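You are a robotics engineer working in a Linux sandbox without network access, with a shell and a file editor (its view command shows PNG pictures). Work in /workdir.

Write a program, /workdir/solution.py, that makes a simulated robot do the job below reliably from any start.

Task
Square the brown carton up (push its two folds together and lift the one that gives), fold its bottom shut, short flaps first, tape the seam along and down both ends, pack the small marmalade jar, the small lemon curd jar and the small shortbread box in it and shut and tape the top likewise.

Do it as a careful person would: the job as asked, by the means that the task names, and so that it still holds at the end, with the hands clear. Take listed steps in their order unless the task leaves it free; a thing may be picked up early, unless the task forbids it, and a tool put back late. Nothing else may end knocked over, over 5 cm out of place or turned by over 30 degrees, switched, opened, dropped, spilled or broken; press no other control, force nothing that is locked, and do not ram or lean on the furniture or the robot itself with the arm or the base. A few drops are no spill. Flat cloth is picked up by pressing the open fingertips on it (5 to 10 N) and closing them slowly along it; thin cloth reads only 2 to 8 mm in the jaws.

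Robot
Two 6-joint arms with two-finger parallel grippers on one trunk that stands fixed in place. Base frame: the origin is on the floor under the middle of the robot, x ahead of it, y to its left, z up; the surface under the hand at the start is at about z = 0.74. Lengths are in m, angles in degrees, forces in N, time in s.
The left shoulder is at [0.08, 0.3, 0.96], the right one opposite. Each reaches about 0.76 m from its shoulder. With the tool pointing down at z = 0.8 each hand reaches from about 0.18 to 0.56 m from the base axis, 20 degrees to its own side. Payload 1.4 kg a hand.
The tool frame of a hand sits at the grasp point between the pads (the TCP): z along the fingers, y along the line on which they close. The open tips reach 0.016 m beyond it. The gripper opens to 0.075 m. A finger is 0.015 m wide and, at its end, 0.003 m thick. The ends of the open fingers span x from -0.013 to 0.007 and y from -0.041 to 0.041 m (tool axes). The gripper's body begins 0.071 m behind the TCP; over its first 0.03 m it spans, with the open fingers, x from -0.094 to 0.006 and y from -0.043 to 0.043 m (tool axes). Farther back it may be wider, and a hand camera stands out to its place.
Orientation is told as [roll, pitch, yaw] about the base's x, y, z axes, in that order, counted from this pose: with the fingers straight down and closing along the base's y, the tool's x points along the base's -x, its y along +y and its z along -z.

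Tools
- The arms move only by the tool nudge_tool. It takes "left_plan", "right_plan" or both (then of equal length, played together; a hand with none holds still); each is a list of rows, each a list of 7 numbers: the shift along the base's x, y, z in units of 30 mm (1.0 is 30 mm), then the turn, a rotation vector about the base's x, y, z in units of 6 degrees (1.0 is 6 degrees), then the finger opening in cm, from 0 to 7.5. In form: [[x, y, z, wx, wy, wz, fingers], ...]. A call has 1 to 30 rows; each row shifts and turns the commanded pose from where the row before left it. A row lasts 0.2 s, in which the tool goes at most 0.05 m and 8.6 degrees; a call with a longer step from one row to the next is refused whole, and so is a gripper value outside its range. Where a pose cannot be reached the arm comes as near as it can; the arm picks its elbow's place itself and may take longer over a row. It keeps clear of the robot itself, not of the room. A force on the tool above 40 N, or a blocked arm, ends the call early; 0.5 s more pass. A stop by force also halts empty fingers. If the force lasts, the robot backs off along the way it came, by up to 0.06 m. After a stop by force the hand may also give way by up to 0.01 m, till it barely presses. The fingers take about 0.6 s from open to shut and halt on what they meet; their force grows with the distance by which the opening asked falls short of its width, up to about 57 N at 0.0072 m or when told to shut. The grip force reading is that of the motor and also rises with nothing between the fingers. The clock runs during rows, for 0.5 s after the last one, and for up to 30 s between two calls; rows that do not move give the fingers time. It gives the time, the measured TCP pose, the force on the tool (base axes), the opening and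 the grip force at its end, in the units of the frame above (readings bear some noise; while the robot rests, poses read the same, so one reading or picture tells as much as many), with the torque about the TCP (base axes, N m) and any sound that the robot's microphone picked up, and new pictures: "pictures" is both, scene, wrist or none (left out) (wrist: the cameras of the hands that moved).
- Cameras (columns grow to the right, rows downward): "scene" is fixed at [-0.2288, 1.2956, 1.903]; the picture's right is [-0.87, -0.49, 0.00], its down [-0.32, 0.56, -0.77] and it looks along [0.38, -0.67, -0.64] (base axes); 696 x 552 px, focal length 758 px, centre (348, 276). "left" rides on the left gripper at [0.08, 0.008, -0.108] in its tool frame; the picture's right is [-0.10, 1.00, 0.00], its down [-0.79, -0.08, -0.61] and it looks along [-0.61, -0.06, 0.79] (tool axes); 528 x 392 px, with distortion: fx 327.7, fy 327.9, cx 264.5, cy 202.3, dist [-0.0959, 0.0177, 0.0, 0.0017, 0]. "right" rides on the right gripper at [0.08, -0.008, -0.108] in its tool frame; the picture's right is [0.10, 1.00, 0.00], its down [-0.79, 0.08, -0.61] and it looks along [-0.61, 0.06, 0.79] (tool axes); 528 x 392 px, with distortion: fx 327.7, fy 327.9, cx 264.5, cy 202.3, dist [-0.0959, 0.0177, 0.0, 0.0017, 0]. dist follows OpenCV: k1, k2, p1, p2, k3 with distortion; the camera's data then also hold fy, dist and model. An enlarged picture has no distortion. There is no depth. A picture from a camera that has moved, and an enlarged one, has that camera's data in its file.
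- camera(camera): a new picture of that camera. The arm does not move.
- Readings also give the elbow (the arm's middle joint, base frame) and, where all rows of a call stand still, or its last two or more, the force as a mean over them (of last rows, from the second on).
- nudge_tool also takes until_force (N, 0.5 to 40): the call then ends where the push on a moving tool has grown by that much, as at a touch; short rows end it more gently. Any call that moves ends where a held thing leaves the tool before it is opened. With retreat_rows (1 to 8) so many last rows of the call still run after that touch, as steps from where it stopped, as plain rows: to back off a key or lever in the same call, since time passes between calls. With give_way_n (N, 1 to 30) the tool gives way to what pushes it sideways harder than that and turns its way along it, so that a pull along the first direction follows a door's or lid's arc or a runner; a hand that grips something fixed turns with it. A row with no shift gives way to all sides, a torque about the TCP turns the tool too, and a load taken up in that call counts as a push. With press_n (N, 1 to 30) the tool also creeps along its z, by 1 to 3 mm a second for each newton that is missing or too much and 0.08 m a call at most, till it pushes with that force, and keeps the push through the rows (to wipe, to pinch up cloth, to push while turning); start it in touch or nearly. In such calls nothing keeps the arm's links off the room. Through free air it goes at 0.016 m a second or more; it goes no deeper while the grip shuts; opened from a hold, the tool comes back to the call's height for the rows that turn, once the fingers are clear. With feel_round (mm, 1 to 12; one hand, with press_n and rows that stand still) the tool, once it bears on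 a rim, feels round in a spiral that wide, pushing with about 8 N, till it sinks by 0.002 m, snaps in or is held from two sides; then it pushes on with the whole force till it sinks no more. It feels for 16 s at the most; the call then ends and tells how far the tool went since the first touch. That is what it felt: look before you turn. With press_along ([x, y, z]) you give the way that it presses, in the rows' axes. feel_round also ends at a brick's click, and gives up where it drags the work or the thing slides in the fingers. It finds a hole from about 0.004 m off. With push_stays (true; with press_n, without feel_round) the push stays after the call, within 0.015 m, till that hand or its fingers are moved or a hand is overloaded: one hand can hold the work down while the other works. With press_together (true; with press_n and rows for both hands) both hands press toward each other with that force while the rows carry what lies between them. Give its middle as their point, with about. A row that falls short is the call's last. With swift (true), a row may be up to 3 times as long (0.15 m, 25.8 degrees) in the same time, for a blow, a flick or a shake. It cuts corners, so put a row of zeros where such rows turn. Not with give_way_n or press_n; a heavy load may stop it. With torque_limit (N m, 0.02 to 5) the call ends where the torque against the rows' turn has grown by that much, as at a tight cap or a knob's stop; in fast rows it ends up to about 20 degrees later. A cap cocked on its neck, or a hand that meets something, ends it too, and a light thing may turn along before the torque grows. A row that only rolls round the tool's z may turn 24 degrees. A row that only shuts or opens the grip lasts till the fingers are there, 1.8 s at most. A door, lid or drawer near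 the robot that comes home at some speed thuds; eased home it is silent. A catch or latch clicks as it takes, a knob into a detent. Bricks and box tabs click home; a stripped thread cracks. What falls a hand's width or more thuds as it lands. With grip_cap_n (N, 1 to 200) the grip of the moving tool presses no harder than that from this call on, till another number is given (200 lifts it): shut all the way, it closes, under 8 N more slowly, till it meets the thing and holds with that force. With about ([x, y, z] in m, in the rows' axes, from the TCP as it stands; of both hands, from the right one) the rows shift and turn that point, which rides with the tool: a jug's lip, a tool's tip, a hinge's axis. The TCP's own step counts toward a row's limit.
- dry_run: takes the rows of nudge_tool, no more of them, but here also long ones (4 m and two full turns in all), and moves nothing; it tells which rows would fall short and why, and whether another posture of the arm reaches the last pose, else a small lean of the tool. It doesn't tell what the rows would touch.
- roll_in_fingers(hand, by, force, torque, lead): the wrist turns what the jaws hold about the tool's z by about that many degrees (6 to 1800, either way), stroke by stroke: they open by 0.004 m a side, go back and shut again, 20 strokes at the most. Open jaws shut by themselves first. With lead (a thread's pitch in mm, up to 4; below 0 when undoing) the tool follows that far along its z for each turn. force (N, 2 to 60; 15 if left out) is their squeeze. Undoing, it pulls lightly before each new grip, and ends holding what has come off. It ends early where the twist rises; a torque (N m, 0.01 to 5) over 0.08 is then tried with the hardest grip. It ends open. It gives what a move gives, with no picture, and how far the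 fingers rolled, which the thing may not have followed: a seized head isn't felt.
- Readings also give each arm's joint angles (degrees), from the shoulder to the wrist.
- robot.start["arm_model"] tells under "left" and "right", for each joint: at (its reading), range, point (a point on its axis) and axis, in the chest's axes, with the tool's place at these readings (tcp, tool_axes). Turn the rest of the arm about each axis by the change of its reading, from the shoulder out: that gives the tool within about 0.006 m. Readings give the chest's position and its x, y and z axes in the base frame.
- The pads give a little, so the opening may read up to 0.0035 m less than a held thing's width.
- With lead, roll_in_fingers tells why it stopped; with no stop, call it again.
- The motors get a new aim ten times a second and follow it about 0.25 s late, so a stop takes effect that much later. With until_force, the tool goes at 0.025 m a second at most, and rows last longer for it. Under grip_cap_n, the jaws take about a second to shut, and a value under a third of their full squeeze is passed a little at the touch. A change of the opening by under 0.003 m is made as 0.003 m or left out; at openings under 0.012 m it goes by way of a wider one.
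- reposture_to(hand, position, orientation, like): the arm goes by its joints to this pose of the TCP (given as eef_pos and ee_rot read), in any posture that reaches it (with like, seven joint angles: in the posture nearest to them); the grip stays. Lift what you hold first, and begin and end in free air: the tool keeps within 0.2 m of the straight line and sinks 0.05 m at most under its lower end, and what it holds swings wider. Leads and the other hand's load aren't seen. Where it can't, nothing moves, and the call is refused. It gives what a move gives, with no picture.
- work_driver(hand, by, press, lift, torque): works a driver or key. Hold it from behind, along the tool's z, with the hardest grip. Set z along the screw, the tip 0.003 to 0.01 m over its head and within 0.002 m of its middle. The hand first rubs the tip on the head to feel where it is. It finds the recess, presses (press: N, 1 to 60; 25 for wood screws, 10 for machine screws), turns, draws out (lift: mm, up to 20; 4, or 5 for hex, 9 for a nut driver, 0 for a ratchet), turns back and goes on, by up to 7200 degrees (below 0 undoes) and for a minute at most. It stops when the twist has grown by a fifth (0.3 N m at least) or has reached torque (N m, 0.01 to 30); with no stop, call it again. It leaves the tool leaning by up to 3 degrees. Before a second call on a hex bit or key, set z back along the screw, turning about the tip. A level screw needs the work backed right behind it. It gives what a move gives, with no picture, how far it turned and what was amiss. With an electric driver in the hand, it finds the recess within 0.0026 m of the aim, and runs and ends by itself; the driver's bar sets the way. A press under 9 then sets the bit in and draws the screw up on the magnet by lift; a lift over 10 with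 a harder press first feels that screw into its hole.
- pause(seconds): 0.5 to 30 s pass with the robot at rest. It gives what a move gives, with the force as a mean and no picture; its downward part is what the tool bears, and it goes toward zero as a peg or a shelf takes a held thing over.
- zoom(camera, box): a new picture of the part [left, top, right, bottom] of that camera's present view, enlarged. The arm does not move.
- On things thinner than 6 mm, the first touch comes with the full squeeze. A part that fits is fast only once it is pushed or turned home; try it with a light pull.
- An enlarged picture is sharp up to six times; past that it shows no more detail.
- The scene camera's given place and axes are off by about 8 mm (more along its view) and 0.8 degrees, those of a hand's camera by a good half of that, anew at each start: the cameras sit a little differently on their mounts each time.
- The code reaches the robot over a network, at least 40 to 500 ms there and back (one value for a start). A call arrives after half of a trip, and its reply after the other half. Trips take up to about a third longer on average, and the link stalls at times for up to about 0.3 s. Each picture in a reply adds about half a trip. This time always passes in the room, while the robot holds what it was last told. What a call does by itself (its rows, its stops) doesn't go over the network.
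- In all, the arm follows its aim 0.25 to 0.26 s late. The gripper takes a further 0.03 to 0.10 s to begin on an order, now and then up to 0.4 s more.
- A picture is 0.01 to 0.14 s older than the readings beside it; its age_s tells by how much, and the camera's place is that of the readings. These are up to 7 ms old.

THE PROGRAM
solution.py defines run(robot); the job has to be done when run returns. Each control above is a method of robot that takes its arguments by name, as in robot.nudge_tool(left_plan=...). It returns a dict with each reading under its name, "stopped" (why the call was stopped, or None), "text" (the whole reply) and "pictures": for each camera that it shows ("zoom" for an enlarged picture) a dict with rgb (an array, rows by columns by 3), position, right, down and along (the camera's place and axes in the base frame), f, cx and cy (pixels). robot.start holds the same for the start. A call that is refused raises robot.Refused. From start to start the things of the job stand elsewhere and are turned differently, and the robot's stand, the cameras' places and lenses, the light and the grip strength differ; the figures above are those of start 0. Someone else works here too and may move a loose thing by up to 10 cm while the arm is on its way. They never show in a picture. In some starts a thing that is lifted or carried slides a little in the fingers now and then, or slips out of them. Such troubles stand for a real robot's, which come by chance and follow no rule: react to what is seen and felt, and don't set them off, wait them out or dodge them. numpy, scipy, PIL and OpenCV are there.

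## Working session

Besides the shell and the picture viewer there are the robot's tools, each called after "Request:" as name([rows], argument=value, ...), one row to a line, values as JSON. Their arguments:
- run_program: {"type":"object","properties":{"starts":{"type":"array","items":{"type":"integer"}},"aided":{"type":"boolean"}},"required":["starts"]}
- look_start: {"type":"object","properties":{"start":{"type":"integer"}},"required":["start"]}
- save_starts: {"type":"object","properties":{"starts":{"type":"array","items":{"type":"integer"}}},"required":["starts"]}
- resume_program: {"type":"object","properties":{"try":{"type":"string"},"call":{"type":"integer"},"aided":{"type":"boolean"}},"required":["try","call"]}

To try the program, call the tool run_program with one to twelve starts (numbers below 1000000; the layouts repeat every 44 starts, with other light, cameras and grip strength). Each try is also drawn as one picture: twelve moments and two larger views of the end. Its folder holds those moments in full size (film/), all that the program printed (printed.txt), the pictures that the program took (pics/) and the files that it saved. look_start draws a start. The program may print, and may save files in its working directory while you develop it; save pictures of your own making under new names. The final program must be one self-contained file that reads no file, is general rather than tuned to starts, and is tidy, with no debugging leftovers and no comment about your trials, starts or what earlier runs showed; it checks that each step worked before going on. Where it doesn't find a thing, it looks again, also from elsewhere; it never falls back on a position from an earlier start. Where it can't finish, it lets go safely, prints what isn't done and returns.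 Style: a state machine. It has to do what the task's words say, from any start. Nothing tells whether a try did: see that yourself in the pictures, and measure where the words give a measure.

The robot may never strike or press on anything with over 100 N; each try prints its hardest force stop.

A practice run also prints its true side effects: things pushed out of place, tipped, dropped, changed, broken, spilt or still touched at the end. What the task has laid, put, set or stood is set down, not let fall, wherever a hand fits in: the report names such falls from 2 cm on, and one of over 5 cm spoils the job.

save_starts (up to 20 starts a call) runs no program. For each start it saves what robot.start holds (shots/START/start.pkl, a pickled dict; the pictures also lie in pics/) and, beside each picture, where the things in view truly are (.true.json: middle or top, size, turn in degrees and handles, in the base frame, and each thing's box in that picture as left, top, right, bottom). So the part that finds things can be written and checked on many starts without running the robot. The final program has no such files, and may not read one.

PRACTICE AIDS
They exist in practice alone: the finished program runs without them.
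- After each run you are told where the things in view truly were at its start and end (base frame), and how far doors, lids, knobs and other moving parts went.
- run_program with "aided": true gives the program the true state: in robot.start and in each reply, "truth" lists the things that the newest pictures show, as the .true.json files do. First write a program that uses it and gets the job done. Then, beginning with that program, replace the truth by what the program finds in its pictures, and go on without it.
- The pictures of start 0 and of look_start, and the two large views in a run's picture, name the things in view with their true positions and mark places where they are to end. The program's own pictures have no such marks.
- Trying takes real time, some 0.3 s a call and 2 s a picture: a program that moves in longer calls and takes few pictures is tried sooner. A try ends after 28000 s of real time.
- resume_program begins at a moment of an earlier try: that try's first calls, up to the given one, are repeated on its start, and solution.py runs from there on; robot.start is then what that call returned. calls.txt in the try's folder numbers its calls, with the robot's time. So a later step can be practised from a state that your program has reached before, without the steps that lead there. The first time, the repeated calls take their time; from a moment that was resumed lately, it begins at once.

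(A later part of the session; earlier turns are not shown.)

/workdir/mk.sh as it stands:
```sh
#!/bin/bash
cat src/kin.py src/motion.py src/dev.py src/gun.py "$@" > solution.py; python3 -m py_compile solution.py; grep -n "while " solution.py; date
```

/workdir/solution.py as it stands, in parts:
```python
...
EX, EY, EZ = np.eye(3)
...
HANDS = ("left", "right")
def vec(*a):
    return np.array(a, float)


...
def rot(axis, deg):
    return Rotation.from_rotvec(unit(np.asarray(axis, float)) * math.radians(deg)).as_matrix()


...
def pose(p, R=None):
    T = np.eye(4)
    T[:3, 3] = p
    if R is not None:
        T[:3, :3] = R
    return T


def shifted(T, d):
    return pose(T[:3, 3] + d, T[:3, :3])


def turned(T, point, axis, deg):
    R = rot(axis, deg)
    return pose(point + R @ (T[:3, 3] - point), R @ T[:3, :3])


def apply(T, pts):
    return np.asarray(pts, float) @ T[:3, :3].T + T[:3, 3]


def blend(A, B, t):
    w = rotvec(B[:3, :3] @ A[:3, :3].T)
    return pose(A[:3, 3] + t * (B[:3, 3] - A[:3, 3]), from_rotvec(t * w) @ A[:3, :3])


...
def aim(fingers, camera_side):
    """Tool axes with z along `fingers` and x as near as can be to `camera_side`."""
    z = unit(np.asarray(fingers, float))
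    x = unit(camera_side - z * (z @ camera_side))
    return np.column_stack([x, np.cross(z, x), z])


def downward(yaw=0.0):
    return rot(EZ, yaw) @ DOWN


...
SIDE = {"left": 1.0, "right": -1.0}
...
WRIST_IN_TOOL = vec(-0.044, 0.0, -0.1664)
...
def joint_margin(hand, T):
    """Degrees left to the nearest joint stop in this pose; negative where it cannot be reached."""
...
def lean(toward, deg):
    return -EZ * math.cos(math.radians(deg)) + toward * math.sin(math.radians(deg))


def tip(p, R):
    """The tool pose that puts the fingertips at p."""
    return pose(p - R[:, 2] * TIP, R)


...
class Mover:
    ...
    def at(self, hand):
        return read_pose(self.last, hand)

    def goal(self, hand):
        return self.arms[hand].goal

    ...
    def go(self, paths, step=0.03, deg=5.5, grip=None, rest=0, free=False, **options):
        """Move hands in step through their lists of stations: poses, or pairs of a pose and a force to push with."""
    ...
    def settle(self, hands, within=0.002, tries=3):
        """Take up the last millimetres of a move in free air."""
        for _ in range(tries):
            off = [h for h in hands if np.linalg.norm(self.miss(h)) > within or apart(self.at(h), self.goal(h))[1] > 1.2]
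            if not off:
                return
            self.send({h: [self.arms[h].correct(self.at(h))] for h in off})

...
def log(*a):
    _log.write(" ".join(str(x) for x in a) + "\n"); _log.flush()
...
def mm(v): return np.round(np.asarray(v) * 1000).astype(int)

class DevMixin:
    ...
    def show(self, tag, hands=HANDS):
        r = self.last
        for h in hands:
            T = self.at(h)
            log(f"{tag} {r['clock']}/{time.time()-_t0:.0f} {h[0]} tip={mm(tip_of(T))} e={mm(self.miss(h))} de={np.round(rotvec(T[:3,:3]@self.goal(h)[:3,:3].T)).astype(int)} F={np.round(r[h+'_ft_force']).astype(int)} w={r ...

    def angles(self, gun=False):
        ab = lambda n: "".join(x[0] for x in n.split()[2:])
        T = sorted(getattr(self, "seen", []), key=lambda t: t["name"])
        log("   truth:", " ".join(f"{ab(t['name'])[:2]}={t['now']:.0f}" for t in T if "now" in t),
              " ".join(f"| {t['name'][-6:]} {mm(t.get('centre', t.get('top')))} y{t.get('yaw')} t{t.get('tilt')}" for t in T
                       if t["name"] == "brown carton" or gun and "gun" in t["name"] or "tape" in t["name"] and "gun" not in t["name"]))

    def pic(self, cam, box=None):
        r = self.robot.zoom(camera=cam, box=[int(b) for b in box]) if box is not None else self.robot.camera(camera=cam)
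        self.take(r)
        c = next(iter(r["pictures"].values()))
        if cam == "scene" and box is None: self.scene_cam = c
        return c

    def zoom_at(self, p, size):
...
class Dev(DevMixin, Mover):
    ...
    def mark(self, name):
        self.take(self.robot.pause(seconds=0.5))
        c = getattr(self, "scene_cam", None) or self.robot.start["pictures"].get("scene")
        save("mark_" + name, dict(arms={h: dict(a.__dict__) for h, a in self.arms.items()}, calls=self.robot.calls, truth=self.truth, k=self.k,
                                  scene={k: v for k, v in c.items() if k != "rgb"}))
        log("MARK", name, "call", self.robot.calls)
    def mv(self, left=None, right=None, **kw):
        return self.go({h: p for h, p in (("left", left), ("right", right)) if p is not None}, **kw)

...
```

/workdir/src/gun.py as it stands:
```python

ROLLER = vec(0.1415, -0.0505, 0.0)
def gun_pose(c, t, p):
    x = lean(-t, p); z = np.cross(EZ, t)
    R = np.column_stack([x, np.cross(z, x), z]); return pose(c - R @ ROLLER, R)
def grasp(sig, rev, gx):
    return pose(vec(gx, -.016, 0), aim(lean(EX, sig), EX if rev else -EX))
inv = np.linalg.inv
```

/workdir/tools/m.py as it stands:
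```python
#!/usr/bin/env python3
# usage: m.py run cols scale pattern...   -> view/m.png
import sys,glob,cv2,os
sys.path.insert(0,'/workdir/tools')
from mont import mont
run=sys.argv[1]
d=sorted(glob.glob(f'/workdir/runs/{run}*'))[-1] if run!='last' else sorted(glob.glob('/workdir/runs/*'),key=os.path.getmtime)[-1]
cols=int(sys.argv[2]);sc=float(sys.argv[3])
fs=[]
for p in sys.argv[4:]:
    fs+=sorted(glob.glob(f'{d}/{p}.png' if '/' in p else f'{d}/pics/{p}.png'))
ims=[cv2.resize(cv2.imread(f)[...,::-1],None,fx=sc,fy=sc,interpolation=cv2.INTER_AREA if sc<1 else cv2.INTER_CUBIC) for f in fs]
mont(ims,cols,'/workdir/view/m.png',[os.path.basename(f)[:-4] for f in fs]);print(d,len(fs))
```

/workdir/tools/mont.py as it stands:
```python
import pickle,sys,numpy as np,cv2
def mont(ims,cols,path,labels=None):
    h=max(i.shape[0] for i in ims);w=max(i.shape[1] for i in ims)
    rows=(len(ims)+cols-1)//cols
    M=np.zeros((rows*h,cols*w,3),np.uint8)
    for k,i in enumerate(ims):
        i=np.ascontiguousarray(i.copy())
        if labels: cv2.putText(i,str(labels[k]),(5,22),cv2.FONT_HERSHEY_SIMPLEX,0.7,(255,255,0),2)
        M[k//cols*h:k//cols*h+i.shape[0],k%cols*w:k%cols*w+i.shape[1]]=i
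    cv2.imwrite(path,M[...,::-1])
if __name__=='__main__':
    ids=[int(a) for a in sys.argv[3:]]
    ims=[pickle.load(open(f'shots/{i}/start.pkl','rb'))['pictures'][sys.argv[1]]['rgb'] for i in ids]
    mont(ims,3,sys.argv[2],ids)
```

Request:
resume_program(try="020_start17", call=29, aided=true)

```text
start 17: the program ran to its end; ended at 81 s after 26 calls; force stops 0; side effects: gr carton back bottom is still touched; picture: runs/026_start17/film.png
truly, at the start (base frame, m): brown carton middle [0.421, 0.073, 0.742], turned -95.0 degrees; small marmalade jar middle [0.397, 0.376, 0.771], turned 36.0 degrees; brown carton inside top [0.382, 0.076, 0.813], turned -95.0 degrees; small lemon curd jar middle [0.524, 0.442, 0.771], turned 104.0 degrees; small shortbread box middle [0.574, -0.13, 0.76], turned 68.0 degrees; brown carton back bottom flap middle [0.329, -0.06, 0.751], turned to 0.0 degrees (shut 90.0, open 0.0); brown carton left bottom flap middle [0.346, 0.109, 0.748], turned to 0.0 degrees (shut 90.0, open 0.0); brown carton back wall middle [0.41, -0.067, 0.751], turned to 178.0 degrees (shut 90.0, open 0.0); brown carton front bottom flap middle [0.34, 0.079, 0.742], turned to 0.0 degrees (shut 90.0, open 0.0); brown carton left wall middle [0.424, 0.103, 0.748], turned to 2.0 degrees (shut 90.0, open 0.0); brown carton back top flap middle [0.491, -0.073, 0.751], turned to 0.0 degrees (shut 90.0, open 0.0); brown carton left top flap middle [0.501, 0.097, 0.748], turned to 0.0 degrees (shut 90.0, open 0.0); brown carton front top flap middle [0.502, 0.066, 0.742], turned to 0.0 degrees (shut 90.0, open 0.0); red tape gun middle [0.532, -0.289, 0.769], turned 3.0 degrees
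truly, at the end (base frame, m): brown carton middle [0.308, -0.074, 0.858], turned -71.0 degrees; small marmalade jar middle [0.397, 0.376, 0.771], turned 36.0 degrees; brown carton inside top [0.376, -0.051, 0.897], turned -71.0 degrees; small lemon curd jar middle [0.524, 0.442, 0.771], turned 104.0 degrees; small shortbread box middle [0.574, -0.13, 0.76], turned 68.0 degrees; brown carton back bottom flap middle [0.445, -0.029, 0.938], turned to 1.6 degrees (shut 90.0, open 0.0); brown carton left bottom flap middle [0.345, 0.045, 0.935], turned to 1.4 degrees (shut 90.0, open 0.0); brown carton front bottom flap middle [0.309, -0.073, 0.94], turned to 0.0 degrees (shut 90.0, open 0.0); brown carton back wall middle [0.444, -0.029, 0.856], turned to 90.4 degrees (shut 90.0, open 0.0); brown carton right bottom flap middle [0.409, -0.147, 0.935], turned to -0.0 degrees (shut 90.0, open 0.0); brown carton right wall middle [0.409, -0.148, 0.857], turned to 89.6 degrees (shut 90.0, open 0.0); brown carton left wall middle [0.344, 0.046, 0.857], turned to 89.6 degrees (shut 90.0, open 0.0); brown carton back top flap middle [0.441, -0.03, 0.775], turned to 3.7 degrees (shut 90.0, open 0.0); brown carton right top flap middle [0.407, -0.148, 0.78], turned to -0.0 degrees (shut 90.0, open 0.0); brown carton left top flap middle [0.343, 0.046, 0.78], turned to -1.1 degrees (shut 90.0, open 0.0); brown carton front top flap middle [0.306, -0.074, 0.777], turned to -1.3 degrees (shut 90.0, open 0.0)
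truly, parts that move: brown carton back bottom flap turns from 90 (shut) to 0 (open) degrees: 0 at the start, -15.5 to 1.6 on the way, 1.6 at the end; brown carton left bottom flap turns from 90 (shut) to 0 (open) degrees: 0 at the start, 0 to 3.9 on the way, 1.4 at the end; brown carton back wall turns from 90 (shut) to 0 (open) degrees: 178 at the start, 45 to 178 on the way, 90.4 at the end; brown carton front bottom flap turns from 90 (shut) to 0 (open) degrees: 0 at the start, 0 to 0 on the way, 0 at the end; brown carton left wall turns from 90 (shut) to 0 (open) degrees: 2 at the start, 2 to 135 on the way, 89.6 at the end; brown carton back top flap turns from 90 (shut) to 0 (open) degrees: 0 at the start, 0 to 4.2 on the way, 3.7 at the end; brown carton left top flap turns from 90 (shut) to 0 (open) degrees: 0 at the start, -1.1 to 0 on the way, -1.1 at the end; brown carton front top flap turns from 90 (shut) to 0 (open) degrees: 0 at the start, -5.4 to 3.3 on the way, -1.3 at the end
```

Request:
resume_program(try="023_start17", call=31, aided=true)

```text
start 17: the program ran to its end; ended at 90 s after 22 calls; force stops 0; side effects: gr tape gun is still touched; picture: runs/027_start17/film.png
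truly, at the start (base frame, m): brown carton middle [0.421, 0.073, 0.742], turned -95.0 degrees; small marmalade jar middle [0.397, 0.376, 0.771], turned 36.0 degrees; brown carton inside top [0.382, 0.076, 0.813], turned -95.0 degrees; small lemon curd jar middle [0.524, 0.442, 0.771], turned 104.0 degrees; small shortbread box middle [0.574, -0.13, 0.76], turned 68.0 degrees; brown carton back bottom flap middle [0.329, -0.06, 0.751], turned to 0.0 degrees (shut 90.0, open 0.0); brown carton left bottom flap middle [0.346, 0.109, 0.748], turned to 0.0 degrees (shut 90.0, open 0.0); brown carton back wall middle [0.41, -0.067, 0.751], turned to 178.0 degrees (shut 90.0, open 0.0); brown carton front bottom flap middle [0.34, 0.079, 0.742], turned to 0.0 degrees (shut 90.0, open 0.0); brown carton left wall middle [0.424, 0.103, 0.748], turned to 2.0 degrees (shut 90.0, open 0.0); brown carton back top flap middle [0.491, -0.073, 0.751], turned to 0.0 degrees (shut 90.0, open 0.0); brown carton left top flap middle [0.501, 0.097, 0.748], turned to 0.0 degrees (shut 90.0, open 0.0); brown carton front top flap middle [0.502, 0.066, 0.742], turned to 0.0 degrees (shut 90.0, open 0.0); red tape gun middle [0.532, -0.289, 0.769], turned 3.0 degrees
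truly, at the end (base frame, m): brown carton middle [0.421, 0.073, 0.742], turned -95.0 degrees; small marmalade jar middle [0.397, 0.376, 0.771], turned 36.0 degrees; brown carton inside top [0.382, 0.076, 0.813], turned -95.0 degrees; small lemon curd jar middle [0.524, 0.442, 0.771], turned 104.0 degrees; small shortbread box middle [0.574, -0.13, 0.76], turned 68.0 degrees; red tape gun middle [0.502, 0.026, 0.932], turned -101.0 degrees; brown carton left top flap middle [0.501, 0.097, 0.748], turned to 0.0 degrees (shut 90.0, open 0.0); brown carton front top flap middle [0.502, 0.066, 0.742], turned to 0.1 degrees (shut 90.0, open 0.0); brown carton left wall middle [0.423, 0.103, 0.748], turned to 2.0 degrees (shut 90.0, open 0.0); brown carton back top flap middle [0.491, -0.073, 0.75], turned to 0.5 degrees (shut 90.0, open 0.0); brown carton back wall middle [0.41, -0.067, 0.751], turned to 178.0 degrees (shut 90.0, open 0.0); brown carton left bottom flap middle [0.346, 0.109, 0.748], turned to 0.3 degrees (shut 90.0, open 0.0); brown carton front bottom flap middle [0.34, 0.079, 0.742], turned to 0.0 degrees (shut 90.0, open 0.0); brown carton back bottom flap middle [0.329, -0.06, 0.751], turned to 0.0 degrees (shut 90.0, open 0.0); carton leaflet middle [0.8, 0.104, 0.873], turned -92.0 degrees
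truly, parts that move: brown carton back bottom flap turns from 90 (shut) to 0 (open) degrees: 0 at the start, 0 to 0 on the way, 0 at the end; brown carton left bottom flap turns from 90 (shut) to 0 (open) degrees: 0 at the start, 0 to 0.4 on the way, 0.3 at the end; brown carton back wall turns from 90 (shut) to 0 (open) degrees: 178 at the start, 178 to 178 on the way, 178 at the end; brown carton front bottom flap turns from 90 (shut) to 0 (open) degrees: 0 at the start, 0 to 0 on the way, 0 at the end; brown carton left wall turns from 90 (shut) to 0 (open) degrees: 2 at the start, 2 to 2 on the way, 2 at the end; brown carton back top flap turns from 90 (shut) to 0 (open) degrees: 0 at the start, 0 to 0.5 on the way, 0.5 at the end; brown carton left top flap turns from 90 (shut) to 0 (open) degrees: 0 at the start, 0 to 0 on the way, 0 at the end; brown carton front top flap turns from 90 (shut) to 0 (open) degrees: 0 at the start, 0 to 0.1 on the way, 0.1 at the end
```

```bash
cd /workdir; cut -c1-260 runs/026*/log.txt; grep -v truth runs/027*/log.txt; python3 tools/m.py 026 3 0.55 '*zoom' '0[1-9]?_left'; cp view/m.png view/m2.png;  python3 tools/m.py 027 3 0.55 '*zoom'
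```

```text
pinch 51.9/13 r tip=[345  46 906] e=[ 2  8 19] de=[ 3 -3  1] F=[-3 -4  4] w=2.7
   truth: bb=-16 bt=0 bw=100 fb=0 ft=3 lb=0 lt=0 lw=80 rb=-0 rt=-0 rw=80 | carton [425  77 746] y-96.0 t3
down 59.8/31 r tip=[445 -40 943] e=[1 4 8] de=[2 0 0] F=[ 5  1 10] w=2.4
   truth: bb=1 bt=2 bw=102 fb=0 ft=1 lb=0 lt=0 lw=78 rb=-0 rt=-0 rw=78 | carton [297 -47 857] y-71.0 t90
MARK held call 40
M [374 -51 740] {'name': 'brown carton back bottom flap', 'centre': [0.44, -0.028, 0.938], 'handles': [[0.45, -0.058, 0.965]], 'moves': 'turns', 'axis': [0.33, -0.94, 0.0], 'pivot': [0.44, -0.028, 0.902], 'now': 0.7, 'shut_open': [90.0, 0.0]}
0 68.0/51 l tip=[330  40 953] e=[ 5 -5  0] de=[-1 -2  0] F=[-6  5 -3] w=0.0
0 68.0/51 r tip=[446 -41 941] e=[2 3 6] de=[2 0 0] F=[-6 -2  9] w=2.7
   truth: bb=1 bt=2 bw=90 fb=0 ft=1 lb=2 lt=0 lw=90 rb=-0 rt=-0 rw=90 | carton [305 -76 857] y-71.0 t90
30 69.7/56 l tip=[329  21 943] e=[-5  3 -6] de=[1 0 0] F=[-6  6 -3] w=0.0
30 69.7/56 r tip=[446 -41 941] e=[2 3 6] de=[2 0 0] F=[-5 -2  9] w=2.7
   truth: bb=0 bt=3 bw=79 fb=0 ft=1 lb=4 lt=0 lw=101 rb=-0 rt=-0 rw=101 | carton [ 317 -101  856] y-71.0 t90
90 72.3/63 l tip=[341  -7 910] e=[-4  7  6] de=[1 0 1] F=[-8 11  2] w=0.0
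90 72.3/63 r tip=[447 -41 940] e=[2 3 6] de=[2 0 0] F=[-6 -2  9] w=2.7
   truth: bb=0 bt=4 bw=55 fb=0 ft=-0 lb=3 lt=0 lw=125 rb=-0 rt=-0 rw=125 | carton [ 357 -143  856] y-71.0 t90
135 74.4/70 l tip=[348  -5 896] e=[ 7 -3 33] de=[-1 -4  1] F=[-12  11  12] w=0.0
135 74.4/70 r tip=[448 -41 940] e=[3 3 6] de=[ 2  0 -1] F=[-6 -2  7] w=2.7
   truth: bb=-0 bt=4 bw=45 fb=0 ft=-5 lb=3 lt=-1 lw=135 rb=-0 rt=-0 rw=135 | carton [ 377 -156  856] y-71.0 t90
150 75.8/75 l tip=[346   0 889] e=[ 9 -8 36] de=[-2 -5  1] F=[-10  11  12] w=0.0
150 75.8/75 r tip=[448 -41 940] e=[4 3 6] de=[ 2  0 -1] F=[-5 -1  8] w=2.7
   truth: bb=-0 bt=4 bw=45 fb=0 ft=-5 lb=3 lt=-1 lw=135 rb=-0 rt=-0 rw=135 | carton [ 377 -155  856] y-71.0 t90
   truth: bb=2 bt=4 bw=90 fb=0 ft=-1 lb=1 lt=-1 lw=90 rb=-0 rt=-0 rw=90 | carton [308 -74 858] y-71.0 t91
MARK left call 55
   >> 60.4 stopped in row 13 (right hand): the arm was blocked; the commanded pose is now the measured one ['stopped in row 13 (right hand): the arm was blocked; the commanded pose is now the measured one']
press 60.4/28 r tip=[403 121 948] e=[0 0 0] de=[0 0 0] F=[0 0 1] w=21.8
   roller [5 3 2] [-0.16, 0.12, -0.09]
   >> 64.0 stopped in row 11 (right hand): the arm was blocked; the commanded pose is now the measured one ['stopped in row 11 (right hand): the arm was blocked; the commanded pose is now the measured one']
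8cm 64.0/35 r tip=[330 124 947] e=[0 0 0] de=[0 0 0] F=[1 0 0] w=21.8
   roller [-65   4   2] [-0.18, 0.1, -0.04]
lift 66.9/40 r tip=[311 127 978] e=[-1 -1 -8] de=[0 1 0] F=[  2  -1 -12] w=21.8
   roller [-94   6  32] [0.17, 0.0, 0.12]
   >> 78.5 stopped in row 12 (right hand): the arm was blocked; the commanded pose is now the measured one ['stopped in row 12 (right hand): the arm was blocked; the commanded pose is now the measured one']
press 78.5/58 r tip=[ 498 -198  922] e=[0 0 0] de=[0 0 0] F=[ 0 -1  0] w=21.8
   roller [-2 -5 -4] [0.17, -0.19, 0.06]
8cm 86.9/75 r tip=[521  42 932] e=[ -3 -18  -8] de=[-6  2 -3] F=[ -4 -11  10] w=21.8
   roller [-4 65  0] [-0.85, -0.09, 0.19]
lift 90.1/81 r tip=[523  63 967] e=[ -2  -7 -13] de=[-1  0 -3] F=[  1  -2 -10] w=21.8
   roller [  6 102  27] [0.26, -0.18, -0.08]
{'name': 'red tape gun', 'centre': [0.502, 0.027, 0.932], 'size': [0.307, 0.125, 0.058], 'yaw': -101.0, 'tilt': 88, 'foot_top_z': [0.767, 1.096], 'handles': [[0.513, 0.089, 1.003]]}
/workdir/runs/026_start17 6
/workdir/runs/027_start17 6
```

View /workdir/view/m2.png

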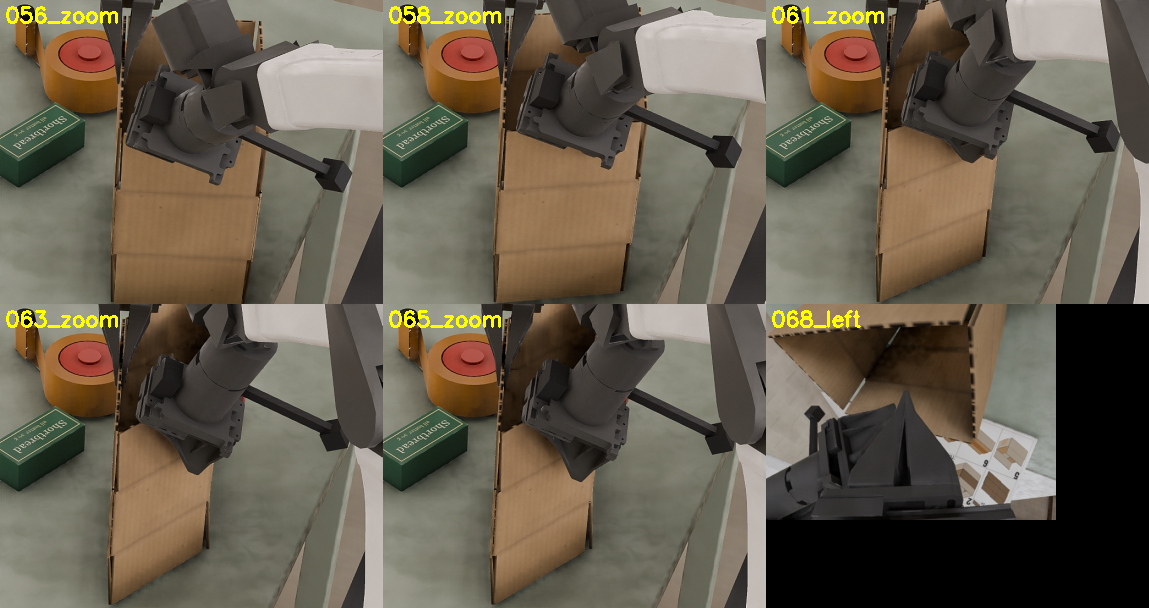

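View /workdir/view/m.png

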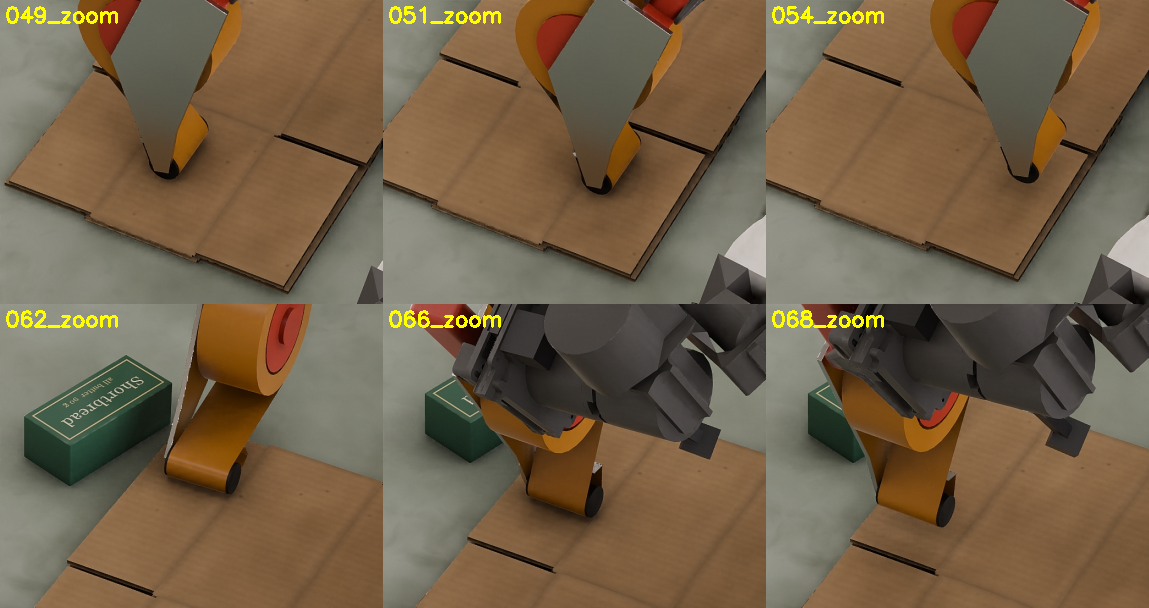

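```bash
cd /workdir
cat > src/box.py <<'EOF'
AWAY=pose(vec(.12,.58,.96),downward(75))
def swing(H,n,r,phi,off):
    a=math.radians(phi); return H+r*(math.sin(a)*n+math.cos(a)*EZ)+off*(math.sin(a)*EZ-math.cos(a)*n)
def pinch_R(w,psi,lam=40):
    u=np.cross(w,EZ); return rot(u,psi)@aim(lean(-u,lam),u)
def stand_at(X,w,a,dz,psi,du=0.03):
    u=np.cross(w,EZ); a=math.radians(a)
    H=X+u*du-w*.072+w*(.144*math.cos(a)-.162*math.sin(a))+EZ*(.144*math.sin(a)+.162*math.cos(a)+dz)
    return pose(H-lean(w,psi)*.045,pinch_R(w,psi))
EOF
sed -i 's#src/gun.py "\$@"#src/gun.py src/box.py "$@"#' mk.sh
cat > exp/f5.py <<'EOF'
def run(robot):
    (fold if abs(robot.start['right_gripper_width']-.0218)>.004 else gun)(robot)
def short_at(h,M,u,zh,phi,out=0,r=.058):
    s=SIDE[h]; w=np.cross(EZ,u); lam=np.interp(phi,(0,60,90,130),(52,45,35,22)); dw=np.interp(phi,(0,45,90),(.012,.012,-.005))
    return tip(swing(M-s*u*.1+w*dw+EZ*zh,s*u,r,phi,.007+out),aim(lean(s*u,lam),-s*u))
def fold(robot):
    d=Dev(robot,('026','held')); r=['right']; l=['left']
    T=d.truth; b=T['carton back bottom flap']; u=rot(EZ,T['carton']['yaw'])@EX; w=np.cross(EZ,u); M=vec(*b['pivot'])-w*.07; M[2]=.74
    L=lambda *a,**k: short_at('left',M,u,.158,*a,**k)
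    d.mv(left=[shifted(L(0,.07),EZ*.04),L(0,.05)],grip=7.5,free=True); d.settle(l,.003,1); d.show('pre',l)
    for seq in ((0,),(10,),(20,),(30,45),(60,)):
        d.mv(left=[L(a) for a in seq],step=0.01); d.show(seq[-1],l); d.pic('left'); d.angles()
    d.mv(left=[L(a) for a in (45,30,15)],step=0.012); d.show('back',l); d.pic('left'); d.angles()
    d.mv(left=[L(a) for a in (30,45,60,75,90)],step=0.012,grip=4); d.show(90,l); d.pic('left'); d.angles()
    d.mv(left=[L(a) for a in (105,120)],step=0.012,grip=3); d.show(120,l); d.pic('left'); d.angles()
    d.mv(left=[L(a) for a in (105,90,75,60)]+[shifted(L(60),EZ*.05)],step=0.012); d.pic('left'); d.angles()
    d.k.update(M=M,u=u); d.mark('left')
def gun(robot):
    d=Dev(robot,('023','gun')); r=['right']; V=d.k['V']; a=d.arms['right']
    a.load=4.5; a.load_point=apply(inv(V),vec(-.02,0,0)); a.push_point=apply(inv(V),ROLLER)
    t=rot(EZ,95)@EX; c=vec(.46,-.12,.765)
    P=lambda s,z,p: gun_pose(c+t*s+EZ*z,t,p)@V
    def look(tag,s):
        d.show(tag,r); log('   roller',mm(apply(d.at('right')@inv(V),ROLLER)-c), d.last['right_wrist_torque']); d.zoom_at(c+t*s+EZ*.03,.35)
    d.mv(left=AWAY); d.mv(right=[P(0,.06,50),P(0,.02,75)]); d.settle(r)
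    d.mv(right=[P(0,0,75),(P(0,0,75),-EZ*6)],step=0.006,rest=8); look('press',0)
    d.mv(right=[(P(.08,0,75),-EZ*6)],step=0.004); look('8cm',.03)
    d.mv(right=[P(.08,0,75),P(.10,0.04,60),P(.15,0.04,20),P(.2,0.02,-30)],step=0.015); look('lift',.1)
    d.mv(right=[P(.2,0,-33),(P(.2,0,-33),-EZ*8)],step=0.006,rest=5); look('press',.15)
    d.mv(right=[(P(.12,0,-25),-EZ*8)],step=0.008); look('backward',.15)
    d.mv(right=[P(.12,0,-25),P(.12,0.06,0)],step=0.008); look('lift',.15)
EOF
./mk.sh exp/f5.py; python3 - <<'EOF'
import os; os.chdir('/tmp')
exec(open('/workdir/solution.py').read())
m=lambda h,T: round(joint_margin(h,T))
u=rot(EZ,-71)@EX; X=vec(.374,-.051,.74)
for h in HANDS: print([m(h,short_at(h,X,u,.158,a)) for a in (0,45,90,135,150)])
V=grasp(15,1,-.045)
t=rot(EZ,95)@EX; c=vec(.46,-.12,.765);P=lambda s,z,p: gun_pose(c+t*s+EZ*z,t,p)@V
print([(m('right',P(*a)),mm(apply(P(*a),WRIST_IN_TOOL))) for a in ((0,0,75),(.08,0,75),(.1,.04,60),(.2,0,-33),(.12,0,-25))])
EOF
```

```text
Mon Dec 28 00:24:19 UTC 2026
[50, 60, 60, 51, 54]
[-3, 10, 25, 33, 34]
[(17, array([289, 120, 869])), (13, array([282, 200, 869])), (16, array([283, 184, 971])), (29, array([ 309, -110,  974])), (28, array([ 314, -159,  997]))]
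```

Request:
resume_program(try="026_start17", call=40, aided=true)

```text
start 17: the program ran to its end; ended at 87 s after 21 calls; force stops 0; side effects: gr carton back bottom is still touched; picture: runs/028_start17/film.png
truly, at the start (base frame, m): brown carton middle [0.421, 0.073, 0.742], turned -95.0 degrees; small marmalade jar middle [0.397, 0.376, 0.771], turned 36.0 degrees; brown carton inside top [0.382, 0.076, 0.813], turned -95.0 degrees; small lemon curd jar middle [0.524, 0.442, 0.771], turned 104.0 degrees; small shortbread box middle [0.574, -0.13, 0.76], turned 68.0 degrees; brown carton back bottom flap middle [0.329, -0.06, 0.751], turned to 0.0 degrees (shut 90.0, open 0.0); brown carton left bottom flap middle [0.346, 0.109, 0.748], turned to 0.0 degrees (shut 90.0, open 0.0); brown carton back wall middle [0.41, -0.067, 0.751], turned to 178.0 degrees (shut 90.0, open 0.0); brown carton front bottom flap middle [0.34, 0.079, 0.742], turned to 0.0 degrees (shut 90.0, open 0.0); brown carton left wall middle [0.424, 0.103, 0.748], turned to 2.0 degrees (shut 90.0, open 0.0); brown carton back top flap middle [0.491, -0.073, 0.751], turned to 0.0 degrees (shut 90.0, open 0.0); brown carton left top flap middle [0.501, 0.097, 0.748], turned to 0.0 degrees (shut 90.0, open 0.0); brown carton front top flap middle [0.502, 0.066, 0.742], turned to 0.0 degrees (shut 90.0, open 0.0); red tape gun middle [0.532, -0.289, 0.769], turned 3.0 degrees
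truly, at the end (base frame, m): brown carton middle [0.325, -0.116, 0.856], turned -72.0 degrees; small marmalade jar middle [0.397, 0.376, 0.771], turned 36.0 degrees; small lemon curd jar middle [0.524, 0.442, 0.771], turned 104.0 degrees; small shortbread box middle [0.574, -0.13, 0.76], turned 68.0 degrees; brown carton back bottom flap middle [0.449, -0.042, 0.938], turned to -1.5 degrees (shut 90.0, open 0.0); brown carton left bottom flap middle [0.361, 0.008, 0.932], turned to 17.4 degrees (shut 90.0, open 0.0); brown carton back wall middle [0.448, -0.043, 0.856], turned to 76.8 degrees (shut 90.0, open 0.0); brown carton right bottom flap middle [0.419, -0.176, 0.934], turned to -0.0 degrees (shut 90.0, open 0.0); brown carton left wall middle [0.355, 0.017, 0.856], turned to 103.2 degrees (shut 90.0, open 0.0); brown carton front bottom flap middle [0.325, -0.116, 0.938], turned to 0.0 degrees (shut 90.0, open 0.0); brown carton right wall middle [0.419, -0.176, 0.856], turned to 103.2 degrees (shut 90.0, open 0.0); brown carton back top flap middle [0.447, -0.043, 0.775], turned to 2.8 degrees (shut 90.0, open 0.0); brown carton left top flap middle [0.355, 0.017, 0.779], turned to 0.0 degrees (shut 90.0, open 0.0); red tape gun middle [0.532, -0.289, 0.769], turned 3.0 degrees; carton leaflet middle [0.8, 0.104, 0.873], turned -92.0 degrees
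truly, parts that move: brown carton back bottom flap turns from 90 (shut) to 0 (open) degrees: 0 at the start, -15.5 to 1 on the way, -1.5 at the end; brown carton left bottom flap turns from 90 (shut) to 0 (open) degrees: 0 at the start, 0 to 17.9 on the way, 17.4 at the end; brown carton back wall turns from 90 (shut) to 0 (open) degrees: 178 at the start, 75.2 to 178 on the way, 76.8 at the end; brown carton front bottom flap turns from 90 (shut) to 0 (open) degrees: 0 at the start, 0 to 0 on the way, 0 at the end; brown carton left wall turns from 90 (shut) to 0 (open) degrees: 2 at the start, 2 to 104.8 on the way, 103.2 at the end; brown carton back top flap turns from 90 (shut) to 0 (open) degrees: 0 at the start, 0 to 4.2 on the way, 2.8 at the end; brown carton left top flap turns from 90 (shut) to 0 (open) degrees: 0 at the start, 0 to 0 on the way, 0 at the end; brown carton front top flap turns from 90 (shut) to 0 (open) degrees: 0 at the start, 0 to 3.3 on the way, 3.3 at the end
```

Request:
resume_program(try="023_start17", call=31, aided=true)

```text
start 17: the program ran to its end; ended at 81 s after 17 calls; force stops 0; side effects: gr tape gun is still touched; picture: runs/029_start17/film.png
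truly, at the start (base frame, m): brown carton middle [0.421, 0.073, 0.742], turned -95.0 degrees; small marmalade jar middle [0.397, 0.376, 0.771], turned 36.0 degrees; brown carton inside top [0.382, 0.076, 0.813], turned -95.0 degrees; small lemon curd jar middle [0.524, 0.442, 0.771], turned 104.0 degrees; small shortbread box middle [0.574, -0.13, 0.76], turned 68.0 degrees; brown carton back bottom flap middle [0.329, -0.06, 0.751], turned to 0.0 degrees (shut 90.0, open 0.0); brown carton left bottom flap middle [0.346, 0.109, 0.748], turned to 0.0 degrees (shut 90.0, open 0.0); brown carton back wall middle [0.41, -0.067, 0.751], turned to 178.0 degrees (shut 90.0, open 0.0); brown carton front bottom flap middle [0.34, 0.079, 0.742], turned to 0.0 degrees (shut 90.0, open 0.0); brown carton left wall middle [0.424, 0.103, 0.748], turned to 2.0 degrees (shut 90.0, open 0.0); brown carton back top flap middle [0.491, -0.073, 0.751], turned to 0.0 degrees (shut 90.0, open 0.0); brown carton left top flap middle [0.501, 0.097, 0.748], turned to 0.0 degrees (shut 90.0, open 0.0); brown carton front top flap middle [0.502, 0.066, 0.742], turned to 0.0 degrees (shut 90.0, open 0.0); red tape gun middle [0.532, -0.289, 0.769], turned 3.0 degrees
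truly, at the end (base frame, m): brown carton middle [0.421, 0.073, 0.742], turned -95.0 degrees; small marmalade jar middle [0.397, 0.376, 0.771], turned 36.0 degrees; brown carton inside top [0.382, 0.076, 0.813], turned -95.0 degrees; small lemon curd jar middle [0.524, 0.442, 0.771], turned 104.0 degrees; small shortbread box middle [0.574, -0.13, 0.76], turned 68.0 degrees; red tape gun middle [0.451, -0.056, 0.967], turned -177.0 degrees; brown carton back wall middle [0.41, -0.067, 0.751], turned to 178.0 degrees (shut 90.0, open 0.0); brown carton back top flap middle [0.491, -0.073, 0.75], turned to 0.4 degrees (shut 90.0, open 0.0); brown carton back bottom flap middle [0.329, -0.06, 0.751], turned to 0.0 degrees (shut 90.0, open 0.0); brown carton front top flap middle [0.502, 0.066, 0.742], turned to 0.0 degrees (shut 90.0, open 0.0); brown carton left top flap middle [0.501, 0.097, 0.748], turned to 0.0 degrees (shut 90.0, open 0.0); brown carton left wall middle [0.423, 0.103, 0.748], turned to 2.0 degrees (shut 90.0, open 0.0); brown carton front bottom flap middle [0.34, 0.079, 0.742], turned to 0.0 degrees (shut 90.0, open 0.0); brown carton left bottom flap middle [0.346, 0.109, 0.748], turned to 0.0 degrees (shut 90.0, open 0.0); carton leaflet middle [0.8, 0.104, 0.873], turned -92.0 degrees
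truly, parts that move: brown carton back bottom flap turns from 90 (shut) to 0 (open) degrees: 0 at the start, 0 to 0 on the way, 0 at the end; brown carton left bottom flap turns from 90 (shut) to 0 (open) degrees: 0 at the start, 0 to 0 on the way, 0 at the end; brown carton back wall turns from 90 (shut) to 0 (open) degrees: 178 at the start, 178 to 178 on the way, 178 at the end; brown carton front bottom flap turns from 90 (shut) to 0 (open) degrees: 0 at the start, 0 to 0 on the way, 0 at the end; brown carton left wall turns from 90 (shut) to 0 (open) degrees: 2 at the start, 2 to 2 on the way, 2 at the end; brown carton back top flap turns from 90 (shut) to 0 (open) degrees: 0 at the start, 0 to 0.4 on the way, 0.4 at the end; brown carton left top flap turns from 90 (shut) to 0 (open) degrees: 0 at the start, 0 to 0 on the way, 0 at the end; brown carton front top flap turns from 90 (shut) to 0 (open) degrees: 0 at the start, 0 to 0 on the way, 0 at the end
```

```bash
cd /workdir; cut -c1-260 runs/028*/log.txt; grep -v truth runs/029*/log.txt; python3 tools/m.py 028 5 0.5 '0[1-9]?_left'; cp view/m.png view/m2.png;  python3 tools/m.py 029 3 0.55 '*zoom'
```

```text
pre 67.7/56 l tip=[340 100 959] e=[ 6 -2  3] de=[ 0 -1  0] F=[8 0 3] w=75.1
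0 69.4/60 l tip=[352  52 955] e=[ 2 -2 -1] de=[ 0 -1  0] F=[-7  5 -3] w=75.1
   truth: bb=1 bt=2 bw=91 fb=0 ft=1 lb=2 lt=0 lw=89 rb=-0 rt=-0 rw=89 | carton [304 -74 857] y-71.0 t90
10 70.8/65 l tip=[349  48 949] e=[-4  4 -7] de=[1 1 1] F=[-7  6 -4] w=75.1
   truth: bb=1 bt=2 bw=90 fb=0 ft=1 lb=5 lt=0 lw=90 rb=-0 rt=-0 rw=90 | carton [305 -76 857] y-71.0 t90
20 72.1/70 l tip=[352  45 944] e=[ -5  10 -11] de=[2 2 2] F=[-7  8 -2] w=75.1
   truth: bb=1 bt=3 bw=89 fb=0 ft=1 lb=8 lt=0 lw=91 rb=-0 rt=-0 rw=91 | carton [306 -78 857] y-71.0 t90
45 74.0/77 l tip=[348  38 923] e=[-16  24 -21] de=[5 5 3] F=[-9 11 -2] w=74.8
   truth: bb=1 bt=3 bw=82 fb=0 ft=1 lb=14 lt=0 lw=98 rb=-0 rt=-0 rw=98 | carton [314 -95 857] y-71.0 t90
60 75.3/81 l tip=[346  34 909] e=[-16  32 -24] de=[7 5 4] F=[-11  14  -3] w=74.8
   truth: bb=0 bt=4 bw=81 fb=0 ft=1 lb=14 lt=0 lw=99 rb=-0 rt=-0 rw=99 | carton [317 -98 856] y-71.0 t90
back 77.5/87 l tip=[357  43 955] e=[ 1  3 -1] de=[1 0 1] F=[ 5 -3  3] w=75.1
   truth: bb=1 bt=4 bw=86 fb=0 ft=1 lb=5 lt=0 lw=94 rb=-0 rt=-0 rw=94 | carton [313 -87 857] y-71.0 t90
90 80.5/96 l tip=[348  24 910] e=[-7 37  5] de=[5 2 5] F=[-10  18   5] w=39.8
   truth: bb=-0 bt=4 bw=75 fb=0 ft=2 lb=12 lt=0 lw=105 rb=-0 rt=-0 rw=105 | carton [ 328 -116  856] y-72.0 t90
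120 82.3/100 l tip=[353  24 907] e=[-1 32 32] de=[ 4 -1  4] F=[-13  17  14] w=29.9
   truth: bb=-2 bt=3 bw=77 fb=0 ft=3 lb=18 lt=0 lw=103 rb=-0 rt=-0 rw=103 | carton [ 326 -116  856] y-72.0 t90
   truth: bb=-2 bt=3 bw=77 fb=0 ft=3 lb=18 lt=0 lw=103 rb=-0 rt=-0 rw=103 | carton [ 325 -116  856] y-72.0 t90
MARK left call 61
press 58.7/20 r tip=[462  53 846] e=[1 5 0] de=[ 2 -1  1] F=[-4 -8  8] w=21.8
   roller [ 5  8 -5] [-0.74, -0.02, -0.05]
8cm 63.6/31 r tip=[454 127 847] e=[0 0 2] de=[ 1 -1 -1] F=[ -4 -14   8] w=21.8
   roller [-8 81 -2] [-0.74, -0.11, 0.21]
lift 70.0/41 r tip=[468 -40 923] e=[-1  0 -3] de=[-1  0  0] F=[0 2 0] w=21.8
   roller [-18 196  15] [-0.25, 0.04, -0.13]
press 73.6/49 r tip=[466 -45 898] e=[-3  2 -1] de=[0 0 1] F=[0 2 8] w=21.8
   roller [-22 200  -2] [0.67, 0.1, -0.08]
backward 76.2/57 r tip=[ 471 -101  914] e=[-3  6 -1] de=[0 0 1] F=[ 4  5 -2] w=21.8
   roller [-16 125  -1] [1.04, -0.05, -0.23]
lift 80.8/65 r tip=[ 470  -35 1013] e=[ 2 -1  6] de=[ 1 -1  0] F=[-6 -9 -6] w=21.8
   roller [ -6 121  66] [0.32, -0.1, 0.11]
/workdir/runs/028_start17 9
/workdir/runs/029_start17 6
```

View /workdir/view/m2.png

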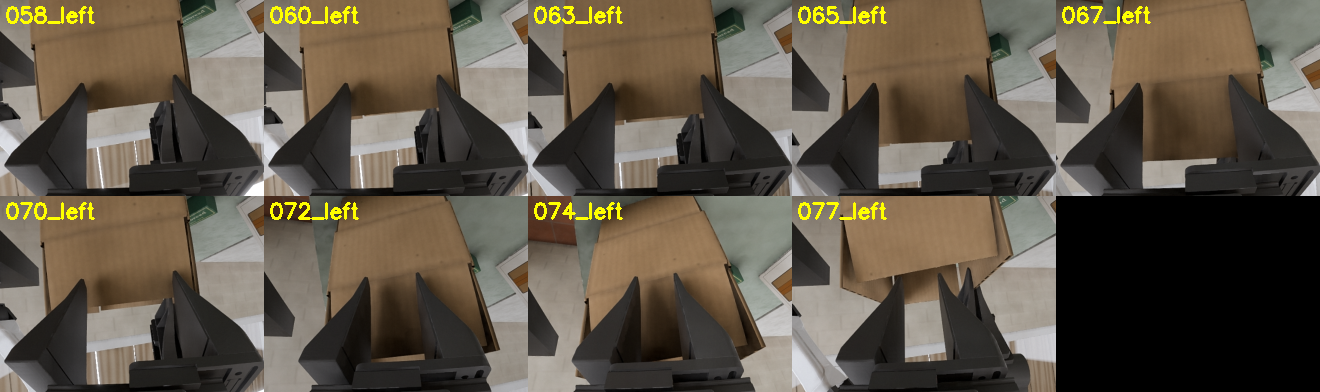

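View /workdir/view/m.png

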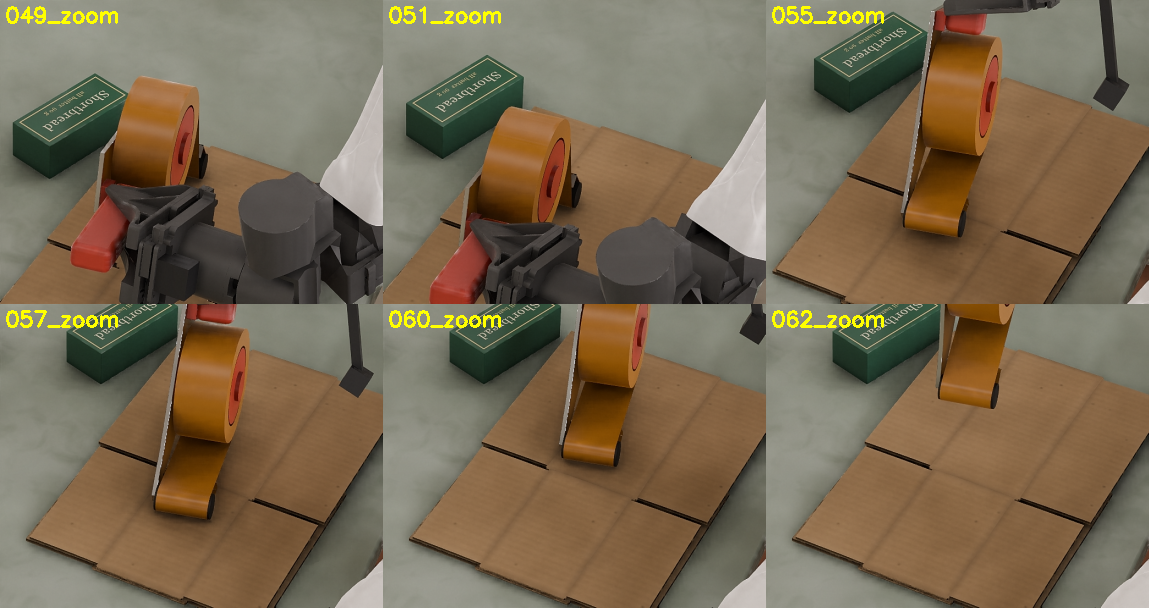

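```bash
cd /workdir
cat > exp/f6.py <<'EOF'
RESQ=0
def short_at(h,M,u,zh,phi,F=0,out=0,r=.058,o=.008):
    s=SIDE[h]; w=np.cross(EZ,u); lam=np.interp(phi,(0,90,150),(45,25,8)); a=math.radians(phi)
    T=tip(swing(M-s*u*.1-s*w*o+EZ*zh,s*u,r,phi,.006+out),rot(u,18)@aim(lean(s*u,lam),-w))
    return T,F*(s*u*math.cos(a)-EZ*math.sin(a))
def frame(d):
    T=d.truth; u=rot(EZ,T['carton']['yaw'])@EX; s=rot(EZ,T['carton']['yaw']+T['carton left wall']['now'])@EX
    M=vec(*T['carton']['centre'])+s*.072; M[2]=.74; return M,u
def run(robot):
    d=Dev(robot,('026','held')); r=['right']; l=['left']
    M,u=frame(d); w=np.cross(EZ,u); zh=.158
    if RESQ:
        L=lambda out: short_at('left',M,u,zh-.08,0,out=out)[0]
        d.mv(left=[shifted(L(.07),EZ*.1),L(.04)],grip=0,free=True); d.mv(left=[L(-.03),L(.03)],step=.012)
    else:
        d.arms['left'].grip=0
    d.mv(right=d.goal('right'),grip=3,rest=3)
    T=d.goal('right'); R0=short_at('right',M,u,zh,0,out=.05)[0]
    d.mv(right=[turned(shifted(T,u*.05+EZ*.045),T[:3,3],w,8)],step=.02); 
    d.mv(right=[pose(M+u*.2+EZ*.27,R0[:3,:3]),R0],left=short_at('left',M,u,zh,0,out=.05)[0],grip=0,free=True); d.pic('scene'); d.angles()
    M,u=frame(d); w=np.cross(EZ,u)
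    S=lambda *a,**k: {h:short_at(h,M,u,zh,*a,**k) for h in HANDS}
    def path(seq): return {h:[short_at(h,M,u,zh,a,F) for a,F in seq] for h in HANDS}
    d.go(S(0,out=.015),free=True); d.settle(HANDS,.002,2); d.show('pre'); d.k.update(M=M,u=u); d.mark('pre')
    for seq in ([(0,0),(3,2)],[(10,6)],[(20,8)],[(35,8)],[(50,8),(65,8)],[(80,8),(95,8)],[(110,8),(125,8)]):
        d.go(path(seq),step=0.006); d.show(seq[-1]); d.pic('left'); d.angles()
    d.go(path([(120,4),(110,0),(95,0),(80,0),(65,0)]),step=0.01); d.pic('left'); d.angles()
    d.go({h:shifted(d.goal(h),EZ*.05-SIDE[h]*u*.1) for h in HANDS}); d.pic('scene'); d.angles()
    d.mark('short')
EOF
./mk.sh exp/f6.py; python3 - <<'EOF'
import os; os.chdir('/tmp')
exec(open('/workdir/solution.py').read())
m=lambda h,T: round(joint_margin(h,T))
u=rot(EZ,-71)@EX; M=vec(.374,-.051,.74); w=np.cross(EZ,u)
T=stand_at(M,w,0,0,0); T2=turned(shifted(T,u*.05+EZ*.045),T[:3,3],w,8); R0=short_at('right',M,u,.158,0,out=.05)[0]; T3=pose(M+u*.2+EZ*.27,R0[:3,:3])
print(T2[:3,2],T[:3,2],[m('right',blend(a,b,s)) for a,b in ((T,T2),(T2,T3),(T3,R0)) for s in (0,.3,.6,1)])
EOF
```

```text
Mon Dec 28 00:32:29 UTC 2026
[-0.2419  0.7027 -0.6691] [-0.2093  0.6078 -0.766 ] [11, 6, 0, -10, -10, -9, -8, -8, -8, -2, 3, 10]
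```

```bash
cd /workdir && python3 - <<'EOF'
s=open('exp/f6.py').read()
s=s.replace("d.mv(right=d.goal('right'),grip=3,rest=3)","d.mv(right=d.goal('right'),grip=6,rest=3)")
s=s.replace("[turned(shifted(T,u*.05+EZ*.045),T[:3,3],w,8)]","[pose(T[:3,3]+u*.02+EZ*.02,pinch_R(w,12)),pose(T[:3,3]+u*.06+EZ*.05,pinch_R(w,25))]")
s=s.replace("pose(M+u*.2+EZ*.27,R0[:3,:3])","pose(M+u*.18+EZ*.25,R0[:3,:3])")
s=s.replace("rot(u,18)@aim","rot(u,np.interp(phi,(0,90),(28,20)))@aim")
open('exp/f6.py','w').write(s)
EOF
./mk.sh exp/f6.py; python3 - <<'EOF'
import os; os.chdir('/tmp')
exec(open('/workdir/solution.py').read())
m=lambda h,T: round(joint_margin(h,T))
u=rot(EZ,-71)@EX; M=vec(.374,-.051,.74); w=np.cross(EZ,u)
T=stand_at(M,w,0,0,0); T2=pose(T[:3,3]+u*.06+EZ*.05,pinch_R(w,25)); R0=short_at('right',M,u,.158,0,out=.05)[0]; T3=pose(M+u*.18+EZ*.25,R0[:3,:3])
print([m('right',blend(a,b,s)) for a,b in ((T,T2),(T2,T3),(T3,R0)) for s in (0,.3,.6,1)])
EOF
```

```text
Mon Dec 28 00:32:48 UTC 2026
[11, 18, 25, 23, 23, 27, 20, 14, 14, 16, 19, 22]
```

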